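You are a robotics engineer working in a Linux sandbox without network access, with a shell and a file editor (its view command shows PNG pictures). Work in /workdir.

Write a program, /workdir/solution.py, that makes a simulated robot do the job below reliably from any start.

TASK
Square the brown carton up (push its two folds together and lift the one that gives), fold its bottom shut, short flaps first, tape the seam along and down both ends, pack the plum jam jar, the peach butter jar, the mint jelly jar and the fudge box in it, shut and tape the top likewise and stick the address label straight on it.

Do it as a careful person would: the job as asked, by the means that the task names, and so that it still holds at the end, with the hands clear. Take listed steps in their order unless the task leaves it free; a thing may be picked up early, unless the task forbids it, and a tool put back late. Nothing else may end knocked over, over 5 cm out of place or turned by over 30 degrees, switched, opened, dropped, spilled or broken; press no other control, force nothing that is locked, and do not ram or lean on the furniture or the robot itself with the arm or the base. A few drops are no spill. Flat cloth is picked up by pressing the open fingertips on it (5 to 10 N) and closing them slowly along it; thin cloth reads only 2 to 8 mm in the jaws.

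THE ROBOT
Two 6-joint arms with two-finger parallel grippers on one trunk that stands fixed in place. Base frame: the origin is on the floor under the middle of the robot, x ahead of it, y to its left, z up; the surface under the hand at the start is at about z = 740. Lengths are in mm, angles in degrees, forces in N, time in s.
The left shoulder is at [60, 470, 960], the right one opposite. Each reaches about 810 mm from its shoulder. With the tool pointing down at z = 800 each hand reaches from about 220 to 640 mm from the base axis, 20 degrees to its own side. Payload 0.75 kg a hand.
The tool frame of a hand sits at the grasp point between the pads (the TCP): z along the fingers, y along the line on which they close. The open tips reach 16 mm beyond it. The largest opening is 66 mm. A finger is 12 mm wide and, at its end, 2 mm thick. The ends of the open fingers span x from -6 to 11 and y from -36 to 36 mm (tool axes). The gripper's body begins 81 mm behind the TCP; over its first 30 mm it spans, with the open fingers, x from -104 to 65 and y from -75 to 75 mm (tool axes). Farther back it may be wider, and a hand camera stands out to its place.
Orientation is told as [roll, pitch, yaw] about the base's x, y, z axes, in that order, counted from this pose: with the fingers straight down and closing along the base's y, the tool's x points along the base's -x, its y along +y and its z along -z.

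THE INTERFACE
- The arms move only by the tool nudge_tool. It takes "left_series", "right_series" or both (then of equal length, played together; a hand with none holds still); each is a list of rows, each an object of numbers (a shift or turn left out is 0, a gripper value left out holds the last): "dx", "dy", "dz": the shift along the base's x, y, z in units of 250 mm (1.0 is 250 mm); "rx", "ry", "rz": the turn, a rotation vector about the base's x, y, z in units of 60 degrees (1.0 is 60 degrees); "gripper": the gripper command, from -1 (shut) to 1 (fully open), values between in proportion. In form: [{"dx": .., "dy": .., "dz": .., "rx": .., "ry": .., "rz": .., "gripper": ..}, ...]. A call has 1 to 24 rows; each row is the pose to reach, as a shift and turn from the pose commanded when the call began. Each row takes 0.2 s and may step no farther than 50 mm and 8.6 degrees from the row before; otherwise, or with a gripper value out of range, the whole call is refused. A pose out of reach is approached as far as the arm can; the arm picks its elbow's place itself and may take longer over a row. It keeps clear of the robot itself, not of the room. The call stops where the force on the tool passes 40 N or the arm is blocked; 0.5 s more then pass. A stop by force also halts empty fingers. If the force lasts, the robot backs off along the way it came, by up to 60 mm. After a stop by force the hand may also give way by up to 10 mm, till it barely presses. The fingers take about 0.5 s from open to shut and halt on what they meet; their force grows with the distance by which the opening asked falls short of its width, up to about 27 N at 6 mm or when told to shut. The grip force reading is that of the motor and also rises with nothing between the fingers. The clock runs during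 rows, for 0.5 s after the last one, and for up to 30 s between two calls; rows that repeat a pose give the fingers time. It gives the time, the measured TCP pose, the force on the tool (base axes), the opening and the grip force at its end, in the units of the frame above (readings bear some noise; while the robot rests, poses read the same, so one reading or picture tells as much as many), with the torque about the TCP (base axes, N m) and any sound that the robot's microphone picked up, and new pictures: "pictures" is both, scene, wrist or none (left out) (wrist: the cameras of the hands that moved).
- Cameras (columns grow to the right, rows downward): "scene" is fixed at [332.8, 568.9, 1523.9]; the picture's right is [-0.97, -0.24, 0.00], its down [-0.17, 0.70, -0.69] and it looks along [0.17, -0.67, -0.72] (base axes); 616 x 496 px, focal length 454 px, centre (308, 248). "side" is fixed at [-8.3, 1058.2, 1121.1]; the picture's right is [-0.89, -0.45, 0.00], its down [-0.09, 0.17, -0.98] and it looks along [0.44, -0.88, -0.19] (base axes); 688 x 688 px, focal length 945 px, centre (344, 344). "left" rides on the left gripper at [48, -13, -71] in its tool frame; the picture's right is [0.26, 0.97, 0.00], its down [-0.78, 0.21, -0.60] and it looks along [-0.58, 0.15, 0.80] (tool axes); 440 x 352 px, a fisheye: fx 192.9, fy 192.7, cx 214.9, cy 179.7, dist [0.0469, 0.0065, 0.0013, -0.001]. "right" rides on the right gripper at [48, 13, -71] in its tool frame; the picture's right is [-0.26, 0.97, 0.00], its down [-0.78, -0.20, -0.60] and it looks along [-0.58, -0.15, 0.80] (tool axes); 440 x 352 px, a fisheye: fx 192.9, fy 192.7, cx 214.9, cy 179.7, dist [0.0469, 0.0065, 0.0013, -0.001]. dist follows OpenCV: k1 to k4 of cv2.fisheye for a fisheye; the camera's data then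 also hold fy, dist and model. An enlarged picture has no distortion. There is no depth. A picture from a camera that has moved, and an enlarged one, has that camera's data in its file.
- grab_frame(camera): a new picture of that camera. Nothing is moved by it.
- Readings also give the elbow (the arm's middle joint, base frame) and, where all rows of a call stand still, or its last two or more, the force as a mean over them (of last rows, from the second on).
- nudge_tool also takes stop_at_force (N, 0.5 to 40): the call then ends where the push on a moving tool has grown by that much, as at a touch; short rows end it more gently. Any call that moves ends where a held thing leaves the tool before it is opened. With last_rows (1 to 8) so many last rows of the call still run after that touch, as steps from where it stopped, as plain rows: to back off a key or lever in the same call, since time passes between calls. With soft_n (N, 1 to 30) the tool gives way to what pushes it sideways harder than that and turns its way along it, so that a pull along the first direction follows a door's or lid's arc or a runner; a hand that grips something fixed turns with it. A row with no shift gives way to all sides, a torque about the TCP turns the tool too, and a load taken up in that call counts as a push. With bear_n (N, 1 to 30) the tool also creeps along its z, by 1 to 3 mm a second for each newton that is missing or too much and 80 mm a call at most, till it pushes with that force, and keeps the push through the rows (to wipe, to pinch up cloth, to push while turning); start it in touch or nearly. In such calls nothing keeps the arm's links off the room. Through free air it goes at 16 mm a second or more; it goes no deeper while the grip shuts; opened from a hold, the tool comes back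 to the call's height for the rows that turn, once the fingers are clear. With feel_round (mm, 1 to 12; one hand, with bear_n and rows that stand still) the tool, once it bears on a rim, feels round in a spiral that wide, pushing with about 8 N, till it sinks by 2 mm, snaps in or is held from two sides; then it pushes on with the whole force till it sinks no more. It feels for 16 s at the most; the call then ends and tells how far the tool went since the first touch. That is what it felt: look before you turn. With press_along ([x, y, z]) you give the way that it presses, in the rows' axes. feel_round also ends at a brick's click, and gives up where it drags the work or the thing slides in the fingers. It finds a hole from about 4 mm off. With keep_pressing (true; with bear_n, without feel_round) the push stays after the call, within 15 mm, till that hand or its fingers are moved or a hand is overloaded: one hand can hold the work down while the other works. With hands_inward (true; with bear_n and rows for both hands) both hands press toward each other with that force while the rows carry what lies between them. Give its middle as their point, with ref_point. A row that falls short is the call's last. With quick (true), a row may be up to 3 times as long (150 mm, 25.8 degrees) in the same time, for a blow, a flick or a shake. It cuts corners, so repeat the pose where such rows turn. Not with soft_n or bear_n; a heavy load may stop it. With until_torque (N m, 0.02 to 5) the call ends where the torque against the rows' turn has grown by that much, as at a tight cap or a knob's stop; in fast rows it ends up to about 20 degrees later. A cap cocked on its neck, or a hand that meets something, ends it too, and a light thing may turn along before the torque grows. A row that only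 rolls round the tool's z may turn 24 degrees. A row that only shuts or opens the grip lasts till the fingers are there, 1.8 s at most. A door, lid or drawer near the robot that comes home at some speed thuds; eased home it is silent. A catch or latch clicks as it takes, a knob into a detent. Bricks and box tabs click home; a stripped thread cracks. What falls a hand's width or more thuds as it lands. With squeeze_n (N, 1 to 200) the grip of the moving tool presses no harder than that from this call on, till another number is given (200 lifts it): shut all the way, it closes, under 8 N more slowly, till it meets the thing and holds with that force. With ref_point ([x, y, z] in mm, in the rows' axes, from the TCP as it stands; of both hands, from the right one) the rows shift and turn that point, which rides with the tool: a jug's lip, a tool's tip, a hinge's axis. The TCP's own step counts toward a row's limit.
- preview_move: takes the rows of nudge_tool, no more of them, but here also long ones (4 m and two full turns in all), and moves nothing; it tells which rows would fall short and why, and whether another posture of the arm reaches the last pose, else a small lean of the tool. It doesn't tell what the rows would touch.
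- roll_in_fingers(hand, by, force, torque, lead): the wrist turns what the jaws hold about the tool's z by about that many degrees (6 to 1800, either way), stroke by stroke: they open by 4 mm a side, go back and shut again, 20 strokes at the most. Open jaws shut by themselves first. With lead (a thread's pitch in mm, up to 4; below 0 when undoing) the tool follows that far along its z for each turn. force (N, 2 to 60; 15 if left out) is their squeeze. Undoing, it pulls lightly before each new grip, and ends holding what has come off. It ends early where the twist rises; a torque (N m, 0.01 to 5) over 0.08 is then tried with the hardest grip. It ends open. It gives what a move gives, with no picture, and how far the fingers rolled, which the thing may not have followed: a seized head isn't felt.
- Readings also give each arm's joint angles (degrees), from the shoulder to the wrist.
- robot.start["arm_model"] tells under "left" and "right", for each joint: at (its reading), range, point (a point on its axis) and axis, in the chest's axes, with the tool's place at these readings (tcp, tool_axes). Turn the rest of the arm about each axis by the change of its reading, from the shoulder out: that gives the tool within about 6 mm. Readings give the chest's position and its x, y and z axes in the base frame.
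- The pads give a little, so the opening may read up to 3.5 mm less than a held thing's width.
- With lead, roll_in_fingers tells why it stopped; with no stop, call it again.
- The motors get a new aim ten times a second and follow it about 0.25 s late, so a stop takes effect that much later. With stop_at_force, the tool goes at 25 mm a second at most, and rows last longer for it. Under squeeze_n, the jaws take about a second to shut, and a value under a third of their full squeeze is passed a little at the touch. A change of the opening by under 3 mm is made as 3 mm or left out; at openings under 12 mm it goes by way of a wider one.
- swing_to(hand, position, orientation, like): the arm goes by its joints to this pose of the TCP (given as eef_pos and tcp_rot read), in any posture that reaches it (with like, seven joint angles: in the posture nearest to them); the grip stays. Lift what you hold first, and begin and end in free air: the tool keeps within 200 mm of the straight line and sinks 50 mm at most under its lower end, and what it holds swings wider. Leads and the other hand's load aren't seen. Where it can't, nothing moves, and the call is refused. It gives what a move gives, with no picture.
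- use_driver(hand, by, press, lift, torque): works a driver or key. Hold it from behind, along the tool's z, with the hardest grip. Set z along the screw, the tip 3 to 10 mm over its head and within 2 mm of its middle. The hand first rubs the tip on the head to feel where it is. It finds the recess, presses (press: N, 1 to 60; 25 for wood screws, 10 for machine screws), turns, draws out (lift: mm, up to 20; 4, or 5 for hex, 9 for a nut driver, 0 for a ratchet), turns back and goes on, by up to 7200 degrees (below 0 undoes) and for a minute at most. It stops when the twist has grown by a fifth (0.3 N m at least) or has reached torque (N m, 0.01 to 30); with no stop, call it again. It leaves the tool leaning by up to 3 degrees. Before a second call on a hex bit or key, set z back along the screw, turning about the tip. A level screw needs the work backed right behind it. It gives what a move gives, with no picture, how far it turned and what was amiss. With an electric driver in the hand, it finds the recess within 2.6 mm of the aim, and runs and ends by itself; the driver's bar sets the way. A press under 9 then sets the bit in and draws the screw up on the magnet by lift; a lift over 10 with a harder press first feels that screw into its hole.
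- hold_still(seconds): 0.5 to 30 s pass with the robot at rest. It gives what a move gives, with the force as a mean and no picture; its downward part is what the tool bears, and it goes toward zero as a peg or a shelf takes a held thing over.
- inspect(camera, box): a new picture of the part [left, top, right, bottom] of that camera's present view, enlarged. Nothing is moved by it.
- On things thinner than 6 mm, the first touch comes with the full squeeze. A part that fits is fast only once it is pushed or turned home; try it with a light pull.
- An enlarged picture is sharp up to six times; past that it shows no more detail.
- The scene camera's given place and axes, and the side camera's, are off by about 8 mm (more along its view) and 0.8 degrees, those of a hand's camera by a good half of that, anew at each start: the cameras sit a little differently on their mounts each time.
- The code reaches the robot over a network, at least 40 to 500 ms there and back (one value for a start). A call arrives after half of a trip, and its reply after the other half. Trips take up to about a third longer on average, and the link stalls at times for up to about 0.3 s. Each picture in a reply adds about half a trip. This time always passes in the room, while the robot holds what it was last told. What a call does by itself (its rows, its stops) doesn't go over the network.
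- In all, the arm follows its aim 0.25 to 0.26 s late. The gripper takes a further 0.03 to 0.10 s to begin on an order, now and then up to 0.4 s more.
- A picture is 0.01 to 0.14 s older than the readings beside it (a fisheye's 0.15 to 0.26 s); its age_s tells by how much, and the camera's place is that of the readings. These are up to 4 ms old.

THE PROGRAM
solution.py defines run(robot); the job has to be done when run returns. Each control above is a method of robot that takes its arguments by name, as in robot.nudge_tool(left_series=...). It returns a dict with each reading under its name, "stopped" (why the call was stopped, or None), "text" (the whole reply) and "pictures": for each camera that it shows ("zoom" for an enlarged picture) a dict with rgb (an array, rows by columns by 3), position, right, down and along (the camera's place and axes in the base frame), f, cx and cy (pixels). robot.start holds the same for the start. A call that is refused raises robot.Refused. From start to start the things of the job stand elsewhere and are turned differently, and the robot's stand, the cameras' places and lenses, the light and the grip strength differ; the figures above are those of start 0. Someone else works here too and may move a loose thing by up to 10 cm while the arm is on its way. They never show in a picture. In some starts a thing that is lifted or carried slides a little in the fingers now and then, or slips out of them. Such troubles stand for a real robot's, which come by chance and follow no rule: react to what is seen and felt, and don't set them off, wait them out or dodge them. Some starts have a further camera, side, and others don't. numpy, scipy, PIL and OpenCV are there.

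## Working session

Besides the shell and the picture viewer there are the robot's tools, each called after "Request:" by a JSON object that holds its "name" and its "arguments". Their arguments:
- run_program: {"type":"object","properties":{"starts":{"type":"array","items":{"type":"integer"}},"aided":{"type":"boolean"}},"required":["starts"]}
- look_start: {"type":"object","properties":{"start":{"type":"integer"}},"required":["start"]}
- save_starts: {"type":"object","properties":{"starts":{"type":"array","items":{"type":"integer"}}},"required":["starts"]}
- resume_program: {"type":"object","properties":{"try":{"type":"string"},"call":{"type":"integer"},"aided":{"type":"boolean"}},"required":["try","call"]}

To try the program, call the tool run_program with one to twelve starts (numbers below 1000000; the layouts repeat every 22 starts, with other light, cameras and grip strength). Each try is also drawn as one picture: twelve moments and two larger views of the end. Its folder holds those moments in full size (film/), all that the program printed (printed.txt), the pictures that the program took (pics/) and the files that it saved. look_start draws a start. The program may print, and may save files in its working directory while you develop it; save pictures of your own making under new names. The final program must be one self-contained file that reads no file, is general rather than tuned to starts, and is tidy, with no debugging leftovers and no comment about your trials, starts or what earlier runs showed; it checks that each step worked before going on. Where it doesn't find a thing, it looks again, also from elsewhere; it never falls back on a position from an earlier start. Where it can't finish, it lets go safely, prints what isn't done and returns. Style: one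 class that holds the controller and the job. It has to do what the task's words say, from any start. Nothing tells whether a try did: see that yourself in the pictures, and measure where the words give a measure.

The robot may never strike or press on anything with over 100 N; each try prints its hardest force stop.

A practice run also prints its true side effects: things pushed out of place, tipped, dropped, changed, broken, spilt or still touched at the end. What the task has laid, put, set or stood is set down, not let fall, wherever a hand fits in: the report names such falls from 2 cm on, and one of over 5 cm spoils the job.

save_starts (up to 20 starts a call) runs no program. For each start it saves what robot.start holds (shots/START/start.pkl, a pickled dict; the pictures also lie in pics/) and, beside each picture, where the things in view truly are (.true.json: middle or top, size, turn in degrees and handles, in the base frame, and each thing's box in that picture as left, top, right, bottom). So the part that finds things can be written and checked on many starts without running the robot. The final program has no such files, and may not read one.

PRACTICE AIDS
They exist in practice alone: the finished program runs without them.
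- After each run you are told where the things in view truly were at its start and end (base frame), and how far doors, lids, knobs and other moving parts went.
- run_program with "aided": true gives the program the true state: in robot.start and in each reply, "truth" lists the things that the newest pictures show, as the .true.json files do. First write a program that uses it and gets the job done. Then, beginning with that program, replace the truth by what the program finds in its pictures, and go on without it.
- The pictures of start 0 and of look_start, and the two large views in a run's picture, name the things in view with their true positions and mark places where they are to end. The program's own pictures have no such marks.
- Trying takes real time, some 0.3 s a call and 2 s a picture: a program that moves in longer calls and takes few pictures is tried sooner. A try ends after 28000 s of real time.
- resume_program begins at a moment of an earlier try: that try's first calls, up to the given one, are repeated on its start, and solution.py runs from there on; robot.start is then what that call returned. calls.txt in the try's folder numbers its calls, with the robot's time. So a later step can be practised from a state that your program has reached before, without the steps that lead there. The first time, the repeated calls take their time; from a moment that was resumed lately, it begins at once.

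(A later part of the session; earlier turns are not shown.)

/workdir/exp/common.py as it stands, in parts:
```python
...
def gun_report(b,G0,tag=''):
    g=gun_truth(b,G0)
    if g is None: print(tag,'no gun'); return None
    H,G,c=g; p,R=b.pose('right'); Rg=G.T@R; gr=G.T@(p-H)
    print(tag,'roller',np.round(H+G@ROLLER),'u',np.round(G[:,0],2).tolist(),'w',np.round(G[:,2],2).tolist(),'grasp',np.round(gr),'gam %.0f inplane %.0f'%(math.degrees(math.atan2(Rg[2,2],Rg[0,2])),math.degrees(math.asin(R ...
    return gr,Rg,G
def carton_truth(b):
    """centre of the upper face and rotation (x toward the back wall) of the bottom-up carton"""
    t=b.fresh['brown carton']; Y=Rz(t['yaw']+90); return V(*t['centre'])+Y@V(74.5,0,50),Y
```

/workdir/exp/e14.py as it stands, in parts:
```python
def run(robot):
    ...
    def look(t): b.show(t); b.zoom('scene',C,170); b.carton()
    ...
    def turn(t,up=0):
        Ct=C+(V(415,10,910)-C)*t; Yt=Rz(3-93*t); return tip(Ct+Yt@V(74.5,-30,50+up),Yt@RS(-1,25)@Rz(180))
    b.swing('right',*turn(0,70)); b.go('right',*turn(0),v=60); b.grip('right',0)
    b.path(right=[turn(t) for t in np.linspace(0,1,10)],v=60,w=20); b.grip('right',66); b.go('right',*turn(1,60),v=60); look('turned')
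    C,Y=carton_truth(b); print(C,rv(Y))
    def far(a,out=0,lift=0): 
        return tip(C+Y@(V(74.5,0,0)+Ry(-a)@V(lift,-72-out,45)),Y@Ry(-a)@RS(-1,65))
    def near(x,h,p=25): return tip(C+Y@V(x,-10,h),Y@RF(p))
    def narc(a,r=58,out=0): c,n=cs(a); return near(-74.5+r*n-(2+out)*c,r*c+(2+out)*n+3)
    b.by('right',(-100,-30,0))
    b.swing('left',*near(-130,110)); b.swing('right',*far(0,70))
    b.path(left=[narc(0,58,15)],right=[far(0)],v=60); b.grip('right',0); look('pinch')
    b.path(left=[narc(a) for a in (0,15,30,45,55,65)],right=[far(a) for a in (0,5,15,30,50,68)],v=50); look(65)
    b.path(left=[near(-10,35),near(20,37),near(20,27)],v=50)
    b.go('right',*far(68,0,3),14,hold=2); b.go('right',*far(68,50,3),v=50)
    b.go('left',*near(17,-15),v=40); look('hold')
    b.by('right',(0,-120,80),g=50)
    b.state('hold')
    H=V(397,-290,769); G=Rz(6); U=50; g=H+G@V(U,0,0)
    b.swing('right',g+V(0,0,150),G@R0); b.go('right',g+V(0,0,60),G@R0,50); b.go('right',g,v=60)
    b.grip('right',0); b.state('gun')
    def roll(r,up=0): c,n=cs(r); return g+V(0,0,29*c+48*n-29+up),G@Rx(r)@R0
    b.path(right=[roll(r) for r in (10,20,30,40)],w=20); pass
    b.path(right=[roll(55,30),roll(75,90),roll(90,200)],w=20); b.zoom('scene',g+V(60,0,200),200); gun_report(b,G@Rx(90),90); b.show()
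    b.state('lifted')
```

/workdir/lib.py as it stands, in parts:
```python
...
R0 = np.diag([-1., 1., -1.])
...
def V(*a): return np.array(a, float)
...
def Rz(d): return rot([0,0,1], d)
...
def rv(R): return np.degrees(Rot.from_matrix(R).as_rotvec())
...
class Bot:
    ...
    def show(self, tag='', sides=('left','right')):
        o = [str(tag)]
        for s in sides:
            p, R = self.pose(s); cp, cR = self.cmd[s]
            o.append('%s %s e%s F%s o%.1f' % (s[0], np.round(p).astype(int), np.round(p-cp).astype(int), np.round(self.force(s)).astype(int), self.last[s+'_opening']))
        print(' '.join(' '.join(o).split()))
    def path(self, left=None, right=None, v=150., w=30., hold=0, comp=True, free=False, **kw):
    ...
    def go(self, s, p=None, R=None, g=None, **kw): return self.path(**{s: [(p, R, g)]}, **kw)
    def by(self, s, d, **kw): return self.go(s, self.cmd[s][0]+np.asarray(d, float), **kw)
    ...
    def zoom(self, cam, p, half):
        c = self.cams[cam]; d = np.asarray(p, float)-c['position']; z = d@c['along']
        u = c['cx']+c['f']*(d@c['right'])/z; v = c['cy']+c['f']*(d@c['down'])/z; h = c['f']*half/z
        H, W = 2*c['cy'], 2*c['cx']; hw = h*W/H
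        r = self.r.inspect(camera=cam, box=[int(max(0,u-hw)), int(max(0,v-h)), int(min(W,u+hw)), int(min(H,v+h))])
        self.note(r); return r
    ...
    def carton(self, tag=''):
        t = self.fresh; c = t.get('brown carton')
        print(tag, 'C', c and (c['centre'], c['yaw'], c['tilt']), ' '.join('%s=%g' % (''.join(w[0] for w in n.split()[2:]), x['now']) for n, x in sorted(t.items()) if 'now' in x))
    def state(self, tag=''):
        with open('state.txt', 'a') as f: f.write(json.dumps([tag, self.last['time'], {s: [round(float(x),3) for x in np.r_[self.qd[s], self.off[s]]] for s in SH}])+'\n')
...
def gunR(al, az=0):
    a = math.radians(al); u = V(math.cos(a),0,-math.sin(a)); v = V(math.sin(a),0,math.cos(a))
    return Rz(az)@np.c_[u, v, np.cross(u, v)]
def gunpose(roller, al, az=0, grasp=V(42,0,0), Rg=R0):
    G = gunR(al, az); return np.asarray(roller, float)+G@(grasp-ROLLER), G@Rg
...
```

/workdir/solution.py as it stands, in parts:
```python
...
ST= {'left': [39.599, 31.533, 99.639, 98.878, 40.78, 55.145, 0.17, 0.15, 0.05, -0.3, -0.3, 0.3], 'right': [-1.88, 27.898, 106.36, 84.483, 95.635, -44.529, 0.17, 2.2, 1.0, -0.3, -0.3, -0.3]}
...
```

```bash
cd /workdir; ./pv 35 4 400 2 9; head -12 runs/035*/printed.txt | cut -c1-220
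```

```text
 C ([411.0, 70.0, 868.0], -178.0, 93) bbf=90.1 btf=12.3 bw=91.3 fbf=90.1 lbf=91.8 lw=88.7 rbf=93.2 rw=88.7
[413.6  -4.5 918. ] 1.999999999999994
g roller [ 614. -254.  940.] u [0.99, 0.16, 0.0] w [0.16, -0.98, 0.07] grasp [58.  8.  7.] gam -87 inplane 3 c0.4
c r [ 573 -6 1047] e[ 1 1 -14] F[-9 -4 -4] o21.7
c roller [546. -13. 860.] u [0.09, -0.09, -0.99] w [-0.04, -1.0, 0.09] grasp [44.  8.  8.] gam -91 inplane -0 c0.6
[0.05, 0.11, -0.14] C ([410.0, 69.0, 868.0], -178.0, 94) bbf=90.4 btf=12.6 bw=91.1 fbf=90.4 lbf=91.8 lw=88.9 rbf=93.2 rw=88.9
[43.7  8.2  7.6] [-0.5  0.8 -2.3]
110 r [ 560 -7 1063] e[ 3 0 -12] F[ 4 2 -3] o21.7
110 roller [526.  -3. 876.] u [0.04, -0.02, -1.0] w [0.03, -1.0, 0.02] grasp [43.  7.  9.] gam -91 inplane -0 c0.1
[-0.07, -0.11, -0.13] C ([410.0, 69.0, 868.0], -178.0, 94) bbf=90.4 btf=12.7 bw=91.1 fbf=90.4 lbf=91.8 lw=88.9 rbf=93.2 rw=88.9
100 r [ 556 -9 1035] e[ 9 -1 -39] F[17 7 -7] o21.7
100 roller [524.  -9. 847.] u [0.06, -0.03, -1.0] w [0.05, -1.0, 0.03] grasp [43.  8.  8.] gam -90 inplane 2 c0.0
```

View /workdir/view/a.jpg

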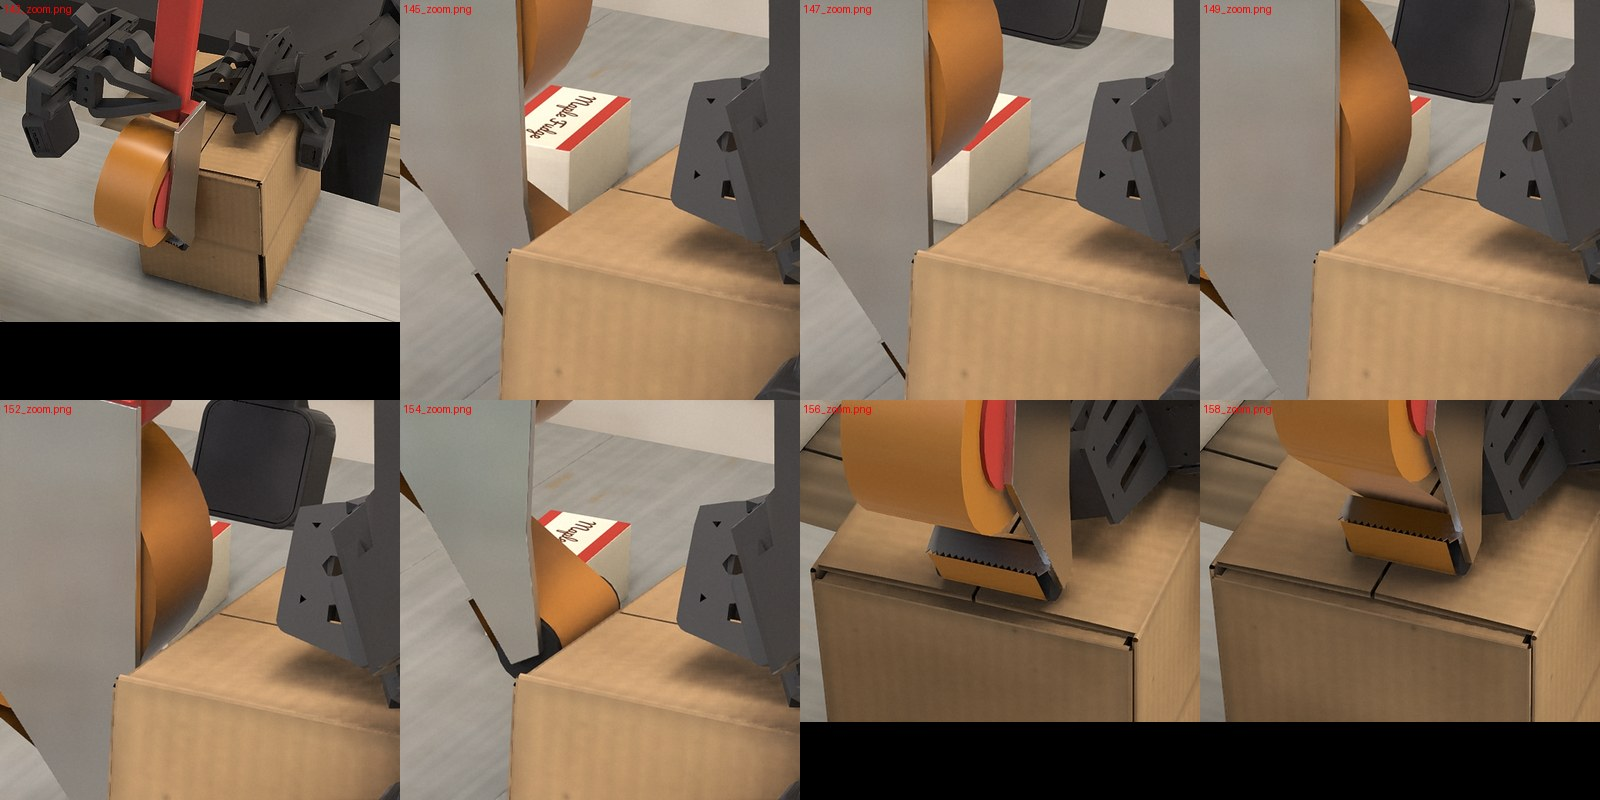

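```bash
cd /workdir
python3 - <<'E'
s=open('exp/e14.py').read()
s=s.replace("V(415,10,910)","V(390,-75,910)").replace("3-93*t","3-97*t")
s=s.replace("; look('pinch')","").replace("; look(65)","").replace("near(17,-15)","near(17,-25)")
s=s.replace("    b.state('lifted')","""    b.state('lifted')
    b.zoom('scene',V(450,-150,950),260); b.carton(); C,Y=carton_truth(b); Y=Y@Rz(90); AZ=rv(Y)[2]; print(C,AZ)
    S=list(gun_report(b,gunR(0,6),'g'))
    def P(x,z,al): return gunpose(C+Y@V(x,0,z),al,AZ,S[0],S[1])
    b.go('right',b.cmd['right'][0]+V(0,0,120)); b.go('right',*P(130,90,45),w=20); b.go('right',*P(135,30,80),w=20)
    b.zoom('scene',C+V(100,0,50),160); r=gun_report(b,gunR(80,AZ),'r'); print(r[0],rv(r[1]@R0)); b.show()
    b.state('ready')""")
open('exp/e14.py','w').write(s)
E
./mk exp/e14.py 2 22 short
```

```text
resume /workdir/runs/022_start2 73
```

Request:
{"name": "resume_program", "arguments": {"try": "022_start2", "call": 73, "aided": true}}

```text
start 2: the program ran to its end; ended at 152 s after 34 calls; force stops 0; side effects: parcel back bottom is still touched; parcel gun is still touched; parcel front bottom is still touched; picture: runs/036_start2/film.png
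truly, at the start (base frame, mm): brown carton middle [465.0, 82.0, 742.0], turned -90.0 degrees; plum jam jar middle [665.0, 209.0, 773.0], turned -21.0 degrees; brown carton inside top [423.0, 82.0, 816.0], turned -90.0 degrees; peach butter jar middle [664.0, 446.0, 773.0], turned -117.0 degrees; mint jelly jar middle [583.0, -393.0, 773.0], turned -55.0 degrees; fudge box middle [712.0, -365.0, 760.0], turned 94.0 degrees; address label middle [415.0, 380.0, 815.0], turned -90.0 degrees; brown carton left bottom flap middle [384.0, 110.0, 748.0], turned to 0.0 degrees (shut 90.0, open 0.0); label feeder middle [441.0, 380.0, 777.0], turned -90.0 degrees; brown carton left wall middle [465.0, 110.0, 748.0], turned to 2.0 degrees (shut 90.0, open 0.0); brown carton front bottom flap middle [380.0, 82.0, 742.0], turned to 0.0 degrees (shut 90.0, open 0.0); brown carton left top flap middle [546.0, 110.0, 748.0], turned to 0.0 degrees (shut 90.0, open 0.0); brown carton front top flap middle [550.0, 82.0, 742.0], turned to 0.0 degrees (shut 90.0, open 0.0); brown carton back bottom flap middle [380.0, -62.0, 751.0], turned to 0.0 degrees (shut 90.0, open 0.0); brown carton back wall middle [465.0, -62.0, 751.0], turned to 178.0 degrees (shut 90.0, open 0.0); brown carton right bottom flap middle [384.0, -90.0, 744.0], turned to -0.0 degrees (shut 90.0, open 0.0)
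truly, at the end (base frame, mm): brown carton middle [395.0, 9.0, 861.0], turned -179.0 degrees; plum jam jar middle [665.0, 209.0, 773.0], turned -21.0 degrees; brown carton inside top [396.0, -66.0, 904.0], turned -179.0 degrees; peach butter jar middle [664.0, 446.0, 773.0], turned -117.0 degrees; mint jelly jar middle [583.0, -393.0, 773.0], turned -55.0 degrees; fudge box middle [712.0, -365.0, 760.0], turned 94.0 degrees; address label middle [415.0, 380.0, 815.0], turned -90.0 degrees; brown carton back bottom flap middle [390.0, -103.0, 909.0], turned to 90.4 degrees (shut 90.0, open 0.0); brown carton front bottom flap middle [395.0, -28.0, 910.0], turned to 89.3 degrees (shut 90.0, open 0.0); brown carton right bottom flap middle [328.0, -69.0, 904.0], turned to 93.2 degrees (shut 90.0, open 0.0); red tape gun middle [562.0, -67.0, 1057.0], turned -29.0 degrees; brown carton left bottom flap middle [458.0, -63.0, 904.0], turned to 91.9 degrees (shut 90.0, open 0.0); brown carton back wall middle [391.0, -140.0, 861.0], turned to 92.7 degrees (shut 90.0, open 0.0); brown carton right wall middle [291.0, -68.0, 861.0], turned to 87.3 degrees (shut 90.0, open 0.0); brown carton left wall middle [495.0, -64.0, 861.0], turned to 87.3 degrees (shut 90.0, open 0.0); brown carton back top flap middle [391.0, -137.0, 776.0], turned to 4.1 degrees (shut 90.0, open 0.0)
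truly, parts that move: brown carton left bottom flap turns from 90 (shut) to 0 (open) degrees: 0 at the start, 0 to 92 on the way, 91.9 at the end; brown carton left wall turns from 90 (shut) to 0 (open) degrees: 2 at the start, 2 to 88.2 on the way, 87.3 at the end; brown carton front bottom flap turns from 90 (shut) to 0 (open) degrees: 0 at the start, 0 to 89.3 on the way, 89.3 at the end; brown carton left top flap turns from 90 (shut) to 0 (open) degrees: 0 at the start, 0 to 0 on the way, 0 at the end; brown carton front top flap turns from 90 (shut) to 0 (open) degrees: 0 at the start, -0.9 to 0.7 on the way, -0.9 at the end; brown carton back bottom flap turns from 90 (shut) to 0 (open) degrees: 0 at the start, -1.5 to 90.4 on the way, 90.4 at the end; brown carton back wall turns from 90 (shut) to 0 (open) degrees: 178 at the start, 91.8 to 178 on the way, 92.7 at the end; brown carton right bottom flap turns from 90 (shut) to 0 (open) degrees: -0 at the start, -0 to 93.3 on the way, 93.2 at the end
turned l [ 401 260 1037] e[-1 2 0] F[ 2 -1 0] o0.0 r [ 346 -146 1036] e[-2 1 2] F[ 0 0 -3] o65.5
 C ([394.0, 6.0, 861.0], -178.0, 90) bbf=-1.4 btf=0.4 bw=92.7 fbf=0.5 lbf=92 lw=87.3 rbf=93.3 rtf=-0 rw=87.3
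[396.6 -68.5 911. ] [  0.   0. -88.]
hold l [390 -76 920] e[ 4 -5 27] F[ 0 0 15] o0.0 r [ 261 -101 932] e[ 0 0 -1] F[ 0 4 -1] o13.6
 C ([395.0, 8.0, 861.0], -179.0, 90) bbf=90.4 btf=4.4 bw=92.7 fbf=89.2 lbf=91.9 lw=87.3 rbf=93.2 rtf=-0 rw=87.3
90 roller [ 613. -254.  938.] u [0.99, 0.16, -0.01] w [0.16, -0.98, 0.07] grasp [58.  7.  7.] gam -87 inplane 3 c0.6
l [390 -76 920] e[ 4 -4 27] F[ 0 1 16] o0.0 r [ 447 -286 982] e[ 0 -1 -6] F[ 1 0 -6] o21.7
 C ([395.0, 9.0, 861.0], -179.0, 90) bbf=90.4 btf=4.2 bw=92.7 fbf=89.3 lbf=91.9 lw=87.3 rbf=93.2 rw=87.3
[396.3 -65.5 911. ] 0.9999999999999843
g roller [ 613. -254.  938.] u [0.99, 0.16, -0.01] w [0.16, -0.98, 0.07] grasp [58.  7.  7.] gam -87 inplane 3 c0.6
r roller [534. -78. 915.] u [0.17, -0.09, -0.98] w [-0.04, -1.0, 0.09] grasp [45.  8.  8.] gam -91 inplane 1 c0.1
[44.6  8.4  7.7] [ 0.9  1.  -2.2]
l [390 -76 920] e[ 4 -4 27] F[-1 0 15] o0.0 r [ 545 -70 1103] e[ 1 0 -12] F[-6 -2 -5] o21.7
```

```bash
cd /workdir; cat > exp/e16.py <<'E'
def run(robot):
    b=Bot(robot,ST)
    C=V(396,-65.5,911); AZ=1; Y=Rz(AZ); S=[V(44,8,8),Rz(-2.2)@R0]
    def P(x,z,al): return gunpose(C+Y@V(x,6,z),al,AZ,S[0],S[1])
    def look(t,al,at,half=140,cam='scene'):
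        b.show(t,['right']); b.zoom(cam,C+at,half); r=gun_report(b,gunR(al,AZ),t); print(b.last['right_wrist_torque'],b.fresh['brown carton']['centre'],b.fresh['brown carton']['tilt'])
    b.go('right',*P(125,-30,93),v=60)
    for x,al in ((108,95),(98,98),(88,101),(75,105)):
        b.go('right',*P(x,-30,al),v=40); look(x,93,V(100,0,-20),80)
    b.go('right',*P(75,0,105),v=40); look('up',93,V(100,0,-20),80)
    b.path(right=[P(80,15,100),P(80,10,90),P(70,0,82)],v=40); look('top',80,V(80,0,0),80)
    b.go('right',*P(45,-5,80),v=40); look('top',75,V(80,0,0),80)
    b.state('top'); print(list(b.fresh))
E
./mk exp/e16.py 2 36 ready
```

```text
resume /workdir/runs/036_start2 107
```

Request:
{"name": "resume_program", "arguments": {"try": "036_start2", "call": 107, "aided": true}}

```text
start 2: the program ran to its end; ended at 164 s after 15 calls; force stops 0; side effects: parcel back bottom is still touched; parcel gun is still touched; parcel front bottom is still touched; picture: runs/037_start2/film.png
truly, at the start (base frame, mm): brown carton middle [465.0, 82.0, 742.0], turned -90.0 degrees; plum jam jar middle [665.0, 209.0, 773.0], turned -21.0 degrees; brown carton inside top [423.0, 82.0, 816.0], turned -90.0 degrees; peach butter jar middle [664.0, 446.0, 773.0], turned -117.0 degrees; mint jelly jar middle [583.0, -393.0, 773.0], turned -55.0 degrees; fudge box middle [712.0, -365.0, 760.0], turned 94.0 degrees; address label middle [415.0, 380.0, 815.0], turned -90.0 degrees; brown carton left bottom flap middle [384.0, 110.0, 748.0], turned to 0.0 degrees (shut 90.0, open 0.0); label feeder middle [441.0, 380.0, 777.0], turned -90.0 degrees; brown carton left wall middle [465.0, 110.0, 748.0], turned to 2.0 degrees (shut 90.0, open 0.0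); brown carton front bottom flap middle [380.0, 82.0, 742.0], turned to 0.0 degrees (shut 90.0, open 0.0); brown carton left top flap middle [546.0, 110.0, 748.0], turned to 0.0 degrees (shut 90.0, open 0.0); brown carton front top flap middle [550.0, 82.0, 742.0], turned to 0.0 degrees (shut 90.0, open 0.0); brown carton back bottom flap middle [380.0, -62.0, 751.0], turned to 0.0 degrees (shut 90.0, open 0.0); brown carton back wall middle [465.0, -62.0, 751.0], turned to 178.0 degrees (shut 90.0, open 0.0); brown carton right bottom flap middle [384.0, -90.0, 744.0], turned to -0.0 degrees (shut 90.0, open 0.0)
truly, at the end (base frame, mm): brown carton middle [394.0, 9.0, 861.0], turned -179.0 degrees; plum jam jar middle [665.0, 209.0, 773.0], turned -21.0 degrees; brown carton inside top [396.0, -66.0, 904.0], turned -179.0 degrees; peach butter jar middle [664.0, 446.0, 773.0], turned -117.0 degrees; mint jelly jar middle [583.0, -393.0, 773.0], turned -55.0 degrees; fudge box middle [712.0, -365.0, 760.0], turned 94.0 degrees; address label middle [415.0, 380.0, 815.0], turned -90.0 degrees; brown carton back bottom flap middle [390.0, -103.0, 909.0], turned to 90.4 degrees (shut 90.0, open 0.0); brown carton front bottom flap middle [395.0, -28.0, 910.0], turned to 89.3 degrees (shut 90.0, open 0.0); brown carton right bottom flap middle [328.0, -69.0, 904.0], turned to 93.2 degrees (shut 90.0, open 0.0); brown carton left bottom flap middle [457.0, -63.0, 904.0], turned to 91.9 degrees (shut 90.0, open 0.0); red tape gun middle [490.0, -65.0, 1041.0], turned -1.0 degrees; brown carton back wall middle [391.0, -140.0, 861.0], turned to 92.6 degrees (shut 90.0, open 0.0); brown carton right wall middle [291.0, -68.0, 861.0], turned to 87.4 degrees (shut 90.0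, open 0.0); brown carton left wall middle [494.0, -64.0, 861.0], turned to 87.4 degrees (shut 90.0, open 0.0); brown carton back top flap middle [391.0, -137.0, 776.0], turned to 4.1 degrees (shut 90.0, open 0.0)
truly, parts that move: brown carton left bottom flap turns from 90 (shut) to 0 (open) degrees: 0 at the start, 0 to 92 on the way, 91.9 at the end; brown carton left wall turns from 90 (shut) to 0 (open) degrees: 2 at the start, 2 to 88.2 on the way, 87.4 at the end; brown carton front bottom flap turns from 90 (shut) to 0 (open) degrees: 0 at the start, 0 to 89.3 on the way, 89.3 at the end; brown carton left top flap turns from 90 (shut) to 0 (open) degrees: 0 at the start, 0 to 0 on the way, 0 at the end; brown carton front top flap turns from 90 (shut) to 0 (open) degrees: 0 at the start, -0.9 to 0.7 on the way, -0.9 at the end; brown carton back bottom flap turns from 90 (shut) to 0 (open) degrees: 0 at the start, -1.5 to 90.4 on the way, 90.4 at the end; brown carton back wall turns from 90 (shut) to 0 (open) degrees: 178 at the start, 91.8 to 178 on the way, 92.6 at the end; brown carton right bottom flap turns from 90 (shut) to 0 (open) degrees: -0 at the start, -0 to 93.3 on the way, 93.2 at the end
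108 r [ 566 -65 1039] e[ 4 0 -21] F[10 3 -5] o21.7
108 roller [509. -65. 857.] u [-0.08, -0.04, -1.0] w [0.03, -1.0, 0.03] grasp [42.  7.  8.] gam -91 inplane 1 c1.0
[-0.08, -0.19, 0.16] [395.0, 9.0, 861.0] 90
98 r [ 566 -65 1037] e[ 4 -1 -20] F[ 8 1 -6] o21.7
98 roller [509. -66. 854.] u [-0.08, -0.04, -1.0] w [0.03, -1.0, 0.03] grasp [41.  6.  8.] gam -91 inplane 1 c1.0
[-0.09, -0.65, 0.03] [395.0, 9.0, 861.0] 90
88 r [ 565 -66 1033] e[ 4 -1 -21] F[10 2 -3] o22.8
88 roller [508. -60. 849.] u [-0.08, -0.03, -1.0] w [-0.08, -1.0, 0.03] grasp [40.  7.  8.] gam -90 inplane -5 c0.9
[-0.1, -0.71, 0.03] [395.0, 9.0, 861.0] 90
75 r [ 564 -67 1029] e[ 4 -2 -19] F[ 7 1 -4] o23.4
75 roller [507. -67. 845.] u [-0.09, -0.04, -1.0] w [0.04, -1.0, 0.03] grasp [40.  7.  9.] gam -91 inplane 1 c0.1
[-0.03, -0.77, 0.03] [395.0, 9.0, 861.0] 90
up r [ 566 -66 1057] e[ 6 -2 -20] F[ 4 -1 -7] o23.4
up roller [509. -60. 873.] u [-0.08, -0.03, -1.0] w [-0.08, -1.0, 0.03] grasp [40.  7.  9.] gam -90 inplane -5 c0.9
[0.08, -0.5, 0.09] [394.0, 9.0, 861.0] 90
  ! ['heard: rip']
top r [ 491 -69 1085] e[ 8 -3 -14] F[11 3 -5] o23.1
top roller [505. -65. 895.] u [0.31, -0.01, -0.95] w [0.01, -1.0, 0.02] grasp [43. 10.  8.] gam -89 inplane 0 c0.2
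[0.07, -0.71, 0.08] [394.0, 9.0, 861.0] 90
  ! ['heard: rip']
top r [ 462 -72 1083] e[ 10 -5 -12] F[12 2 -5] o25.2
top roller [504. -67. 898.] u [0.45, -0.01, -0.89] w [0.01, -1.0, 0.02] grasp [44. 11.  7.] gam -89 inplane 0 c0.0
[0.09, -0.86, 0.0] [394.0, 9.0, 861.0] 90
['brown carton', 'plum jam jar', 'brown carton inside', 'peach butter jar', 'mint jelly jar', 'fudge box', 'address label', 'brown carton back bottom flap', 'brown carton front bottom flap', 'brown carton right bottom flap', 'brown carton left bottom flap', 'red tape gun', 'brown carton back wall', 'brown carton right wall', 'brown carton left wall', 'brown carton back top flap']
```

```bash
cd /workdir; ./pv 37 4 400; head -6 runs/037*/printed.txt | cut -c1-220
```

```text
108 r [ 566 -65 1039] e[ 4 0 -21] F[10 3 -5] o21.7
108 roller [509. -65. 857.] u [-0.08, -0.04, -1.0] w [0.03, -1.0, 0.03] grasp [42.  7.  8.] gam -91 inplane 1 c1.0
[-0.08, -0.19, 0.16] [395.0, 9.0, 861.0] 90
98 r [ 566 -65 1037] e[ 4 -1 -20] F[ 8 1 -6] o21.7
98 roller [509. -66. 854.] u [-0.08, -0.04, -1.0] w [0.03, -1.0, 0.03] grasp [41.  6.  8.] gam -91 inplane 1 c1.0
[-0.09, -0.65, 0.03] [395.0, 9.0, 861.0] 90
```

View /workdir/view/a.jpg

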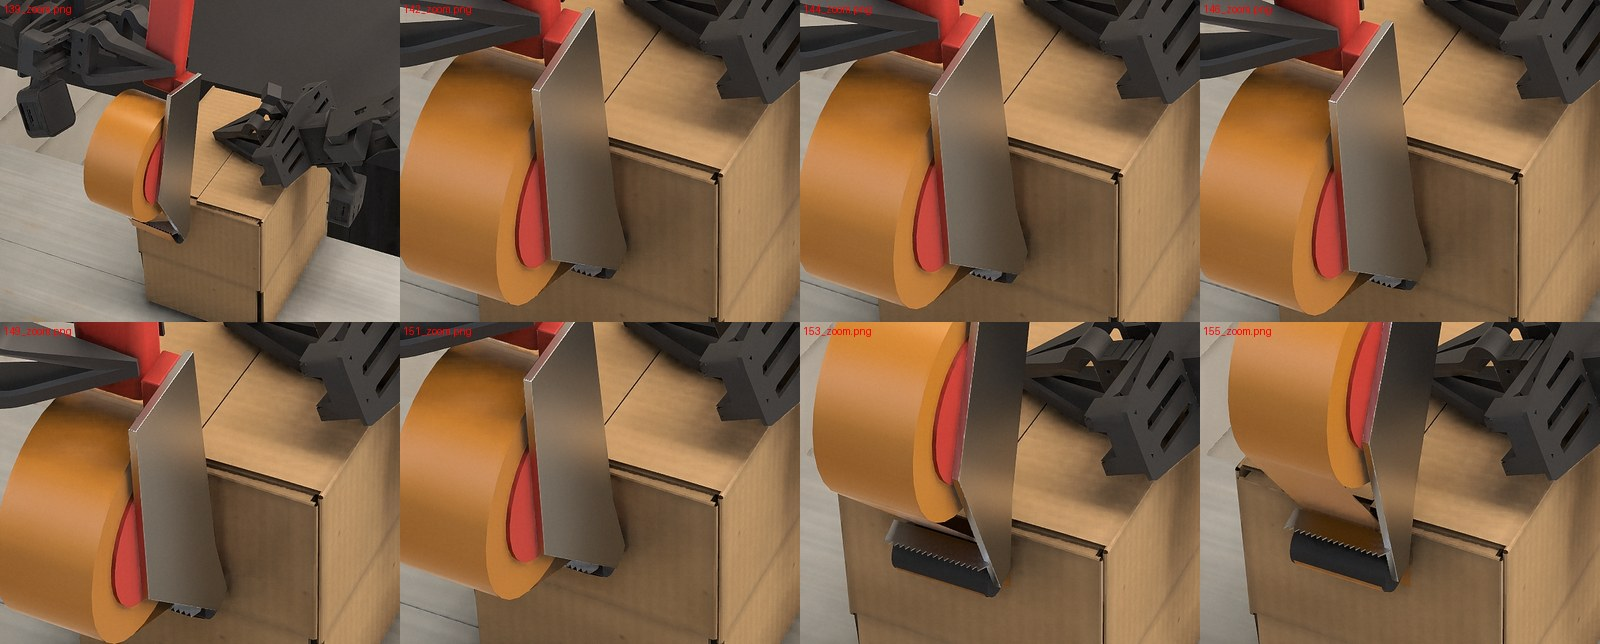

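```bash
cd /workdir; python3 - <<'E'
import cv2,numpy as np,glob
fs=sorted(glob.glob('runs/037*/pics/1*_zoom.png'))
ims=[cv2.resize(cv2.imread(f)[300:470,130:400],None,fx=2.8,fy=2.8,interpolation=cv2.INTER_CUBIC) for f in (fs[4],fs[5],fs[6],fs[7])]
cv2.imwrite('view/a.jpg',np.vstack([np.hstack(ims[:2]),np.hstack(ims[2:])]))
E
```

```text
(no output)
```

View /workdir/view/a.jpg

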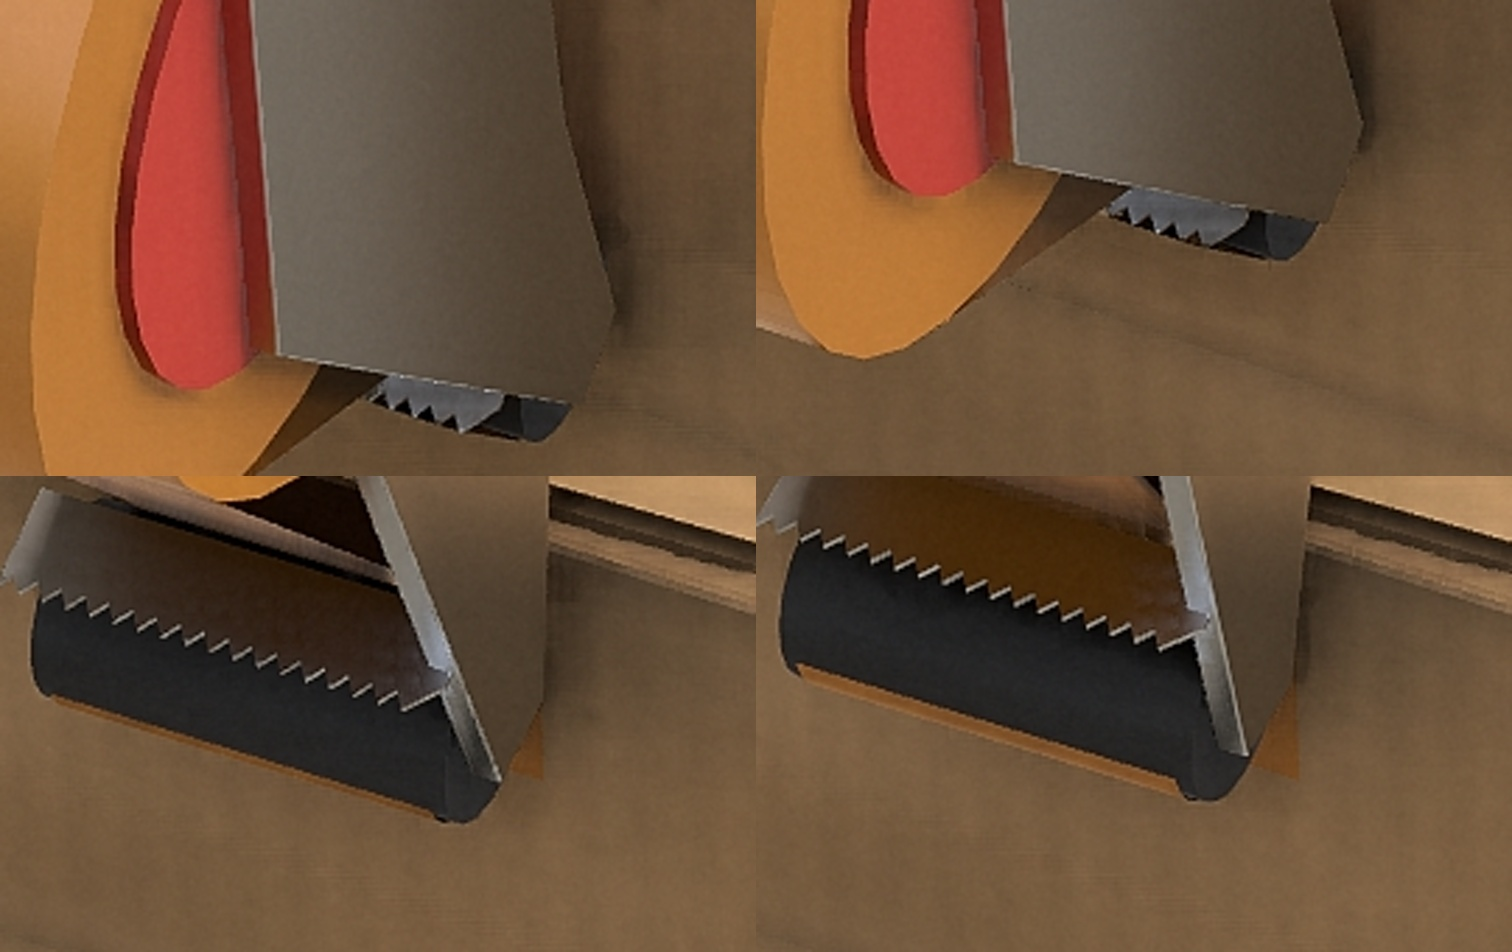

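```bash
cd /workdir; cat > exp/e17.py <<'E'
def run(robot):
    b=Bot(robot,ST)
    C=V(396,-65.5,911); AZ=1; Y=Rz(AZ); S=[V(44,8,8),Rz(-2.2)@R0]
    def P(x,z,al): return gunpose(C+Y@V(x,3,z),al,AZ,S[0],S[1])
    def look(t,al,at,half=140,cam='scene'):
        b.show(t,['right']); b.zoom(cam,C+at,half); r=gun_report(b,gunR(al,AZ),t); b.carton(b.last['right_wrist_torque'])
    b.path(right=[P(90,15,80),P(90,30,82)],v=40); look('up',80,V(80,0,0),80)
    b.path(right=[P(70,10,85),P(60,0,85)],v=40); look('top',80,V(80,0,0),80)
    b.go('right',*P(35,0,85),v=40); look('top',80,V(60,0,0),90)
    b.state('top')
    b.by('left',(0,20,50),v=40); look('off',80,V(30,0,0),120)
    b.by('left',(0,100,40)); b.state('off')
    for x in (0,-40,-80):
        b.go('right',*P(x,0,85+x/8),v=40); look(x,75,V(0,0,0),140)
    b.state('end')
E
./mk exp/e17.py 2 37 top
```

```text
resume /workdir/runs/037_start2 121
```

Request:
{"name": "resume_program", "arguments": {"try": "037_start2", "call": 121, "aided": true}}

```text
start 2: the program ran to its end; ended at 180 s after 15 calls; force stops 0; side effects: parcel right is still touched; parcel gun is still touched; picture: runs/038_start2/film.png
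truly, at the start (base frame, mm): brown carton middle [465.0, 82.0, 742.0], turned -90.0 degrees; plum jam jar middle [665.0, 209.0, 773.0], turned -21.0 degrees; brown carton inside top [423.0, 82.0, 816.0], turned -90.0 degrees; peach butter jar middle [664.0, 446.0, 773.0], turned -117.0 degrees; mint jelly jar middle [583.0, -393.0, 773.0], turned -55.0 degrees; fudge box middle [712.0, -365.0, 760.0], turned 94.0 degrees; address label middle [415.0, 380.0, 815.0], turned -90.0 degrees; brown carton left bottom flap middle [384.0, 110.0, 748.0], turned to 0.0 degrees (shut 90.0, open 0.0); label feeder middle [441.0, 380.0, 777.0], turned -90.0 degrees; brown carton left wall middle [465.0, 110.0, 748.0], turned to 2.0 degrees (shut 90.0, open 0.0); brown carton front bottom flap middle [380.0, 82.0, 742.0], turned to 0.0 degrees (shut 90.0, open 0.0); brown carton left top flap middle [546.0, 110.0, 748.0], turned to 0.0 degrees (shut 90.0, open 0.0); brown carton front top flap middle [550.0, 82.0, 742.0], turned to 0.0 degrees (shut 90.0, open 0.0); brown carton back bottom flap middle [380.0, -62.0, 751.0], turned to 0.0 degrees (shut 90.0, open 0.0); brown carton back wall middle [465.0, -62.0, 751.0], turned to 178.0 degrees (shut 90.0, open 0.0); brown carton right bottom flap middle [384.0, -90.0, 744.0], turned to -0.0 degrees (shut 90.0, open 0.0)
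truly, at the end (base frame, mm): brown carton middle [273.0, 6.0, 860.0], turned -177.0 degrees; plum jam jar middle [665.0, 209.0, 773.0], turned -21.0 degrees; brown carton inside top [262.0, -68.0, 901.0], turned -177.0 degrees; peach butter jar middle [664.0, 446.0, 773.0], turned -117.0 degrees; mint jelly jar middle [583.0, -393.0, 773.0], turned -55.0 degrees; fudge box middle [712.0, -365.0, 760.0], turned 94.0 degrees; address label middle [415.0, 380.0, 815.0], turned -90.0 degrees; red tape gun middle [352.0, -67.0, 1050.0], turned 3.0 degrees; brown carton left wall middle [369.0, -63.0, 896.0], turned to 87.4 degrees (shut 90.0, open 0.0); brown carton left bottom flap middle [319.0, -63.0, 923.0], turned to 91.7 degrees (shut 90.0, open 0.0); brown carton front bottom flap middle [258.0, -30.0, 906.0], turned to 89.3 degrees (shut 90.0, open 0.0); brown carton left top flap middle [398.0, -63.0, 821.0], turned to 0.0 degrees (shut 90.0, open 0.0); brown carton back bottom flap middle [255.0, -105.0, 904.0], turned to 90.4 degrees (shut 90.0, open 0.0); brown carton front top flap middle [304.0, 7.0, 780.0], turned to -0.6 degrees (shut 90.0, open 0.0); brown carton right bottom flap middle [198.0, -73.0, 876.0], turned to 93.2 degrees (shut 90.0, open 0.0); brown carton back wall middle [274.0, -142.0, 860.0], turned to 92.6 degrees (shut 90.0, open 0.0)
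truly, parts that move: brown carton left bottom flap turns from 90 (shut) to 0 (open) degrees: 0 at the start, 0 to 91.9 on the way, 91.7 at the end; brown carton left wall turns from 90 (shut) to 0 (open) degrees: 2 at the start, 2 to 87.4 on the way, 87.4 at the end; brown carton front bottom flap turns from 90 (shut) to 0 (open) degrees: 0 at the start, 0 to 89.3 on the way, 89.3 at the end; brown carton left top flap turns from 90 (shut) to 0 (open) degrees: 0 at the start, 0 to 0 on the way, 0 at the end; brown carton front top flap turns from 90 (shut) to 0 (open) degrees: 0 at the start, -0.6 to 0 on the way, -0.6 at the end; brown carton back bottom flap turns from 90 (shut) to 0 (open) degrees: 0 at the start, 0 to 90.4 on the way, 90.4 at the end; brown carton back wall turns from 90 (shut) to 0 (open) degrees: 178 at the start, 92.6 to 178 on the way, 92.6 at the end; brown carton right bottom flap turns from 90 (shut) to 0 (open) degrees: -0 at the start, -0 to 93.2 on the way, 93.2 at the end
up r [ 506 -69 1119] e[ 3 -1 -10] F[-5 -3 -4] o22.0
up roller [500. -61. 925.] u [0.19, -0.0, -0.98] w [0.0, -1.0, 0.0] grasp [38.  9.  8.] gam -89 inplane -1 c0.0
[0.03, -0.07, 0.02] C ([394.0, 9.0, 861.0], -179.0, 90) bbf=90.4 btf=4 bw=92.6 fbf=89.3 lbf=91.9 lw=87.4 rbf=93.2 rw=87.4
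  ! ['heard: rip']
top r [ 491 -73 1085] e[ 8 -4 -13] F[11 2 -4] o23.8
top roller [504. -69. 890.] u [0.3, -0.01, -0.95] w [0.01, -1.0, 0.02] grasp [38. 10.  8.] gam -89 inplane 1 c0.5
[-0.06, -0.78, 0.1] C ([394.0, 9.0, 861.0], -179.0, 90) bbf=90.4 btf=4 bw=92.6 fbf=89.3 lbf=91.9 lw=87.4 rbf=93.2 rw=87.4
top r [ 469 -75 1086] e[ 11 -5 -12] F[12 1 -6] o25.9
top roller [505. -68. 893.] u [0.41, -0.01, -0.91] w [-0.02, -1.0, 0.0] grasp [38. 11.  7.] gam -89 inplane -1 c0.0
[0.01, -0.94, -0.02] C ([394.0, 9.0, 861.0], -179.0, 90) bbf=90.4 btf=4 bw=92.6 fbf=89.3 lbf=91.9 lw=87.4 rbf=93.2 rw=87.4
off r [ 461 -68 1085] e[ 3 1 -13] F[ 5 2 -5] o21.7
off roller [436. -61. 885.] u [0.09, -0.0, -1.0] w [0.0, -1.0, 0.0] grasp [31.  9.  7.] gam -89 inplane -0 c0.0
[-0.1, 0.06, -0.1] C ([320.0, 8.0, 862.0], -176.0, 90) bbf=90.4 bw=92.6 fbf=89.3 lbf=91.9 ltf=0 lw=87.4 rbf=93.2 rw=87.4
  ! ['heard: snap']
0 r [ 424 -69 1087] e[ 1 1 -11] F[ 5 2 -5] o21.7
0 roller [397. -63. 887.] u [0.08, 0.0, -1.0] w [0.04, -1.0, -0.0] grasp [31.  9.  7.] gam -89 inplane 1 c0.1
[0.02, 0.06, 0.14] C ([276.0, 5.0, 861.0], -178.0, 89) bbf=90.4 bw=92.6 fbf=89.3 ftf=-0.6 lbf=91.7 ltf=0 lw=87.4 rbf=93.2
-40 r [ 373 -74 1096] e[ 7 -3 -4] F[ 9 2 -4] o22.0
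-40 roller [384. -67. 895.] u [0.28, 0.01, -0.96] w [0.05, -1.0, -0.0] grasp [33. 11.  7.] gam -88 inplane 2 c0.2
[0.04, -0.65, 0.08] C ([274.0, 6.0, 860.0], -177.0, 89) bbf=90.4 bw=92.6 fbf=89.3 ftf=-0.6 lbf=91.7 ltf=0 lw=87.4 rbf=93.2
  ! ['heard: rip']
-80 r [ 318 -75 1098] e[ 7 -3 -2] F[ 8 2 -4] o24.5
-80 roller [375. -66. 908.] u [0.51, 0.02, -0.86] w [0.05, -1.0, -0.0] grasp [35. 11.  6.] gam -88 inplane 2 c0.3
[-0.01, -0.78, 0.0] C ([273.0, 6.0, 860.0], -177.0, 89) bbf=90.4 bw=92.6 fbf=89.3 ftf=-0.6 lbf=91.7 ltf=0 lw=87.4 rbf=93.2
```

```bash
cd /workdir; ./pv 38 4 400; head -9 runs/038*/printed.txt | cut -c1-220
```

```text
up r [ 506 -69 1119] e[ 3 -1 -10] F[-5 -3 -4] o22.0
up roller [500. -61. 925.] u [0.19, -0.0, -0.98] w [0.0, -1.0, 0.0] grasp [38.  9.  8.] gam -89 inplane -1 c0.0
[0.03, -0.07, 0.02] C ([394.0, 9.0, 861.0], -179.0, 90) bbf=90.4 btf=4 bw=92.6 fbf=89.3 lbf=91.9 lw=87.4 rbf=93.2 rw=87.4
  ! ['heard: rip']
top r [ 491 -73 1085] e[ 8 -4 -13] F[11 2 -4] o23.8
top roller [504. -69. 890.] u [0.3, -0.01, -0.95] w [0.01, -1.0, 0.02] grasp [38. 10.  8.] gam -89 inplane 1 c0.5
[-0.06, -0.78, 0.1] C ([394.0, 9.0, 861.0], -179.0, 90) bbf=90.4 btf=4 bw=92.6 fbf=89.3 lbf=91.9 lw=87.4 rbf=93.2 rw=87.4
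top r [ 469 -75 1086] e[ 11 -5 -12] F[12 1 -6] o25.9
top roller [505. -68. 893.] u [0.41, -0.01, -0.91] w [-0.02, -1.0, 0.0] grasp [38. 11.  7.] gam -89 inplane -1 c0.0
```

View /workdir/view/a.jpg

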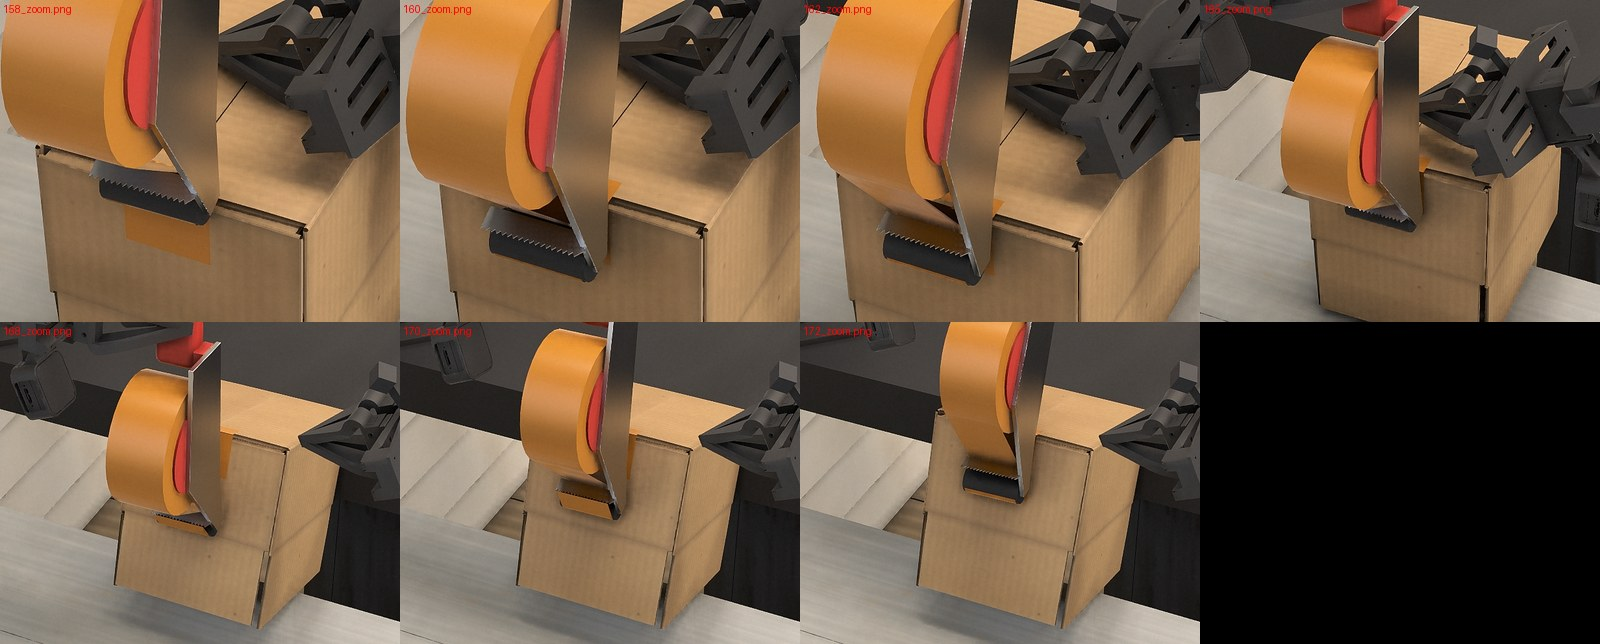

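```bash
cd /workdir
cat > exp/e17.py <<'E'
def run(robot):
    b=Bot(robot,ST)
    C=V(396,-65.5,911); AZ=1; Y=Rz(AZ); S=[V(39,8,8),Rz(-2.2)@R0]
    def P(x,z,al): return gunpose(C+Y@V(x,3,z),al,AZ,S[0],S[1])
    def look(t,al,at,half=140,cam='scene'):
        b.show(t,['right']); b.zoom(cam,C+at,half); r=gun_report(b,gunR(al,AZ),t); b.carton(b.last['right_wrist_torque'])
    b.path(right=[P(90,15,80),P(90,32,80),P(60,30,78)],v=40); look('up',80,V(80,0,0),80)
    b.path(right=[P(45,15,80),P(35,10,80)],v=40); look('top',80,V(80,0,0),80)
    b.go('right',*P(45,8,78),v=40); look('relax',80,V(60,0,0),90)
    b.state('top')
    b.by('left',(0,0,55),v=40); b.by('left',(0,65,0),v=60); b.by('left',(0,0,-50),v=40); b.show('left'); look('off',80,V(30,0,0),120)
    for x in (0,-40,-80):
        b.go('right',*P(x,8,78+x/10),v=40); look(x,75,V(0,0,0),140)
    b.state('end')
E
./mk exp/e17.py 2 37 top
```

```text
resume /workdir/runs/037_start2 121
```

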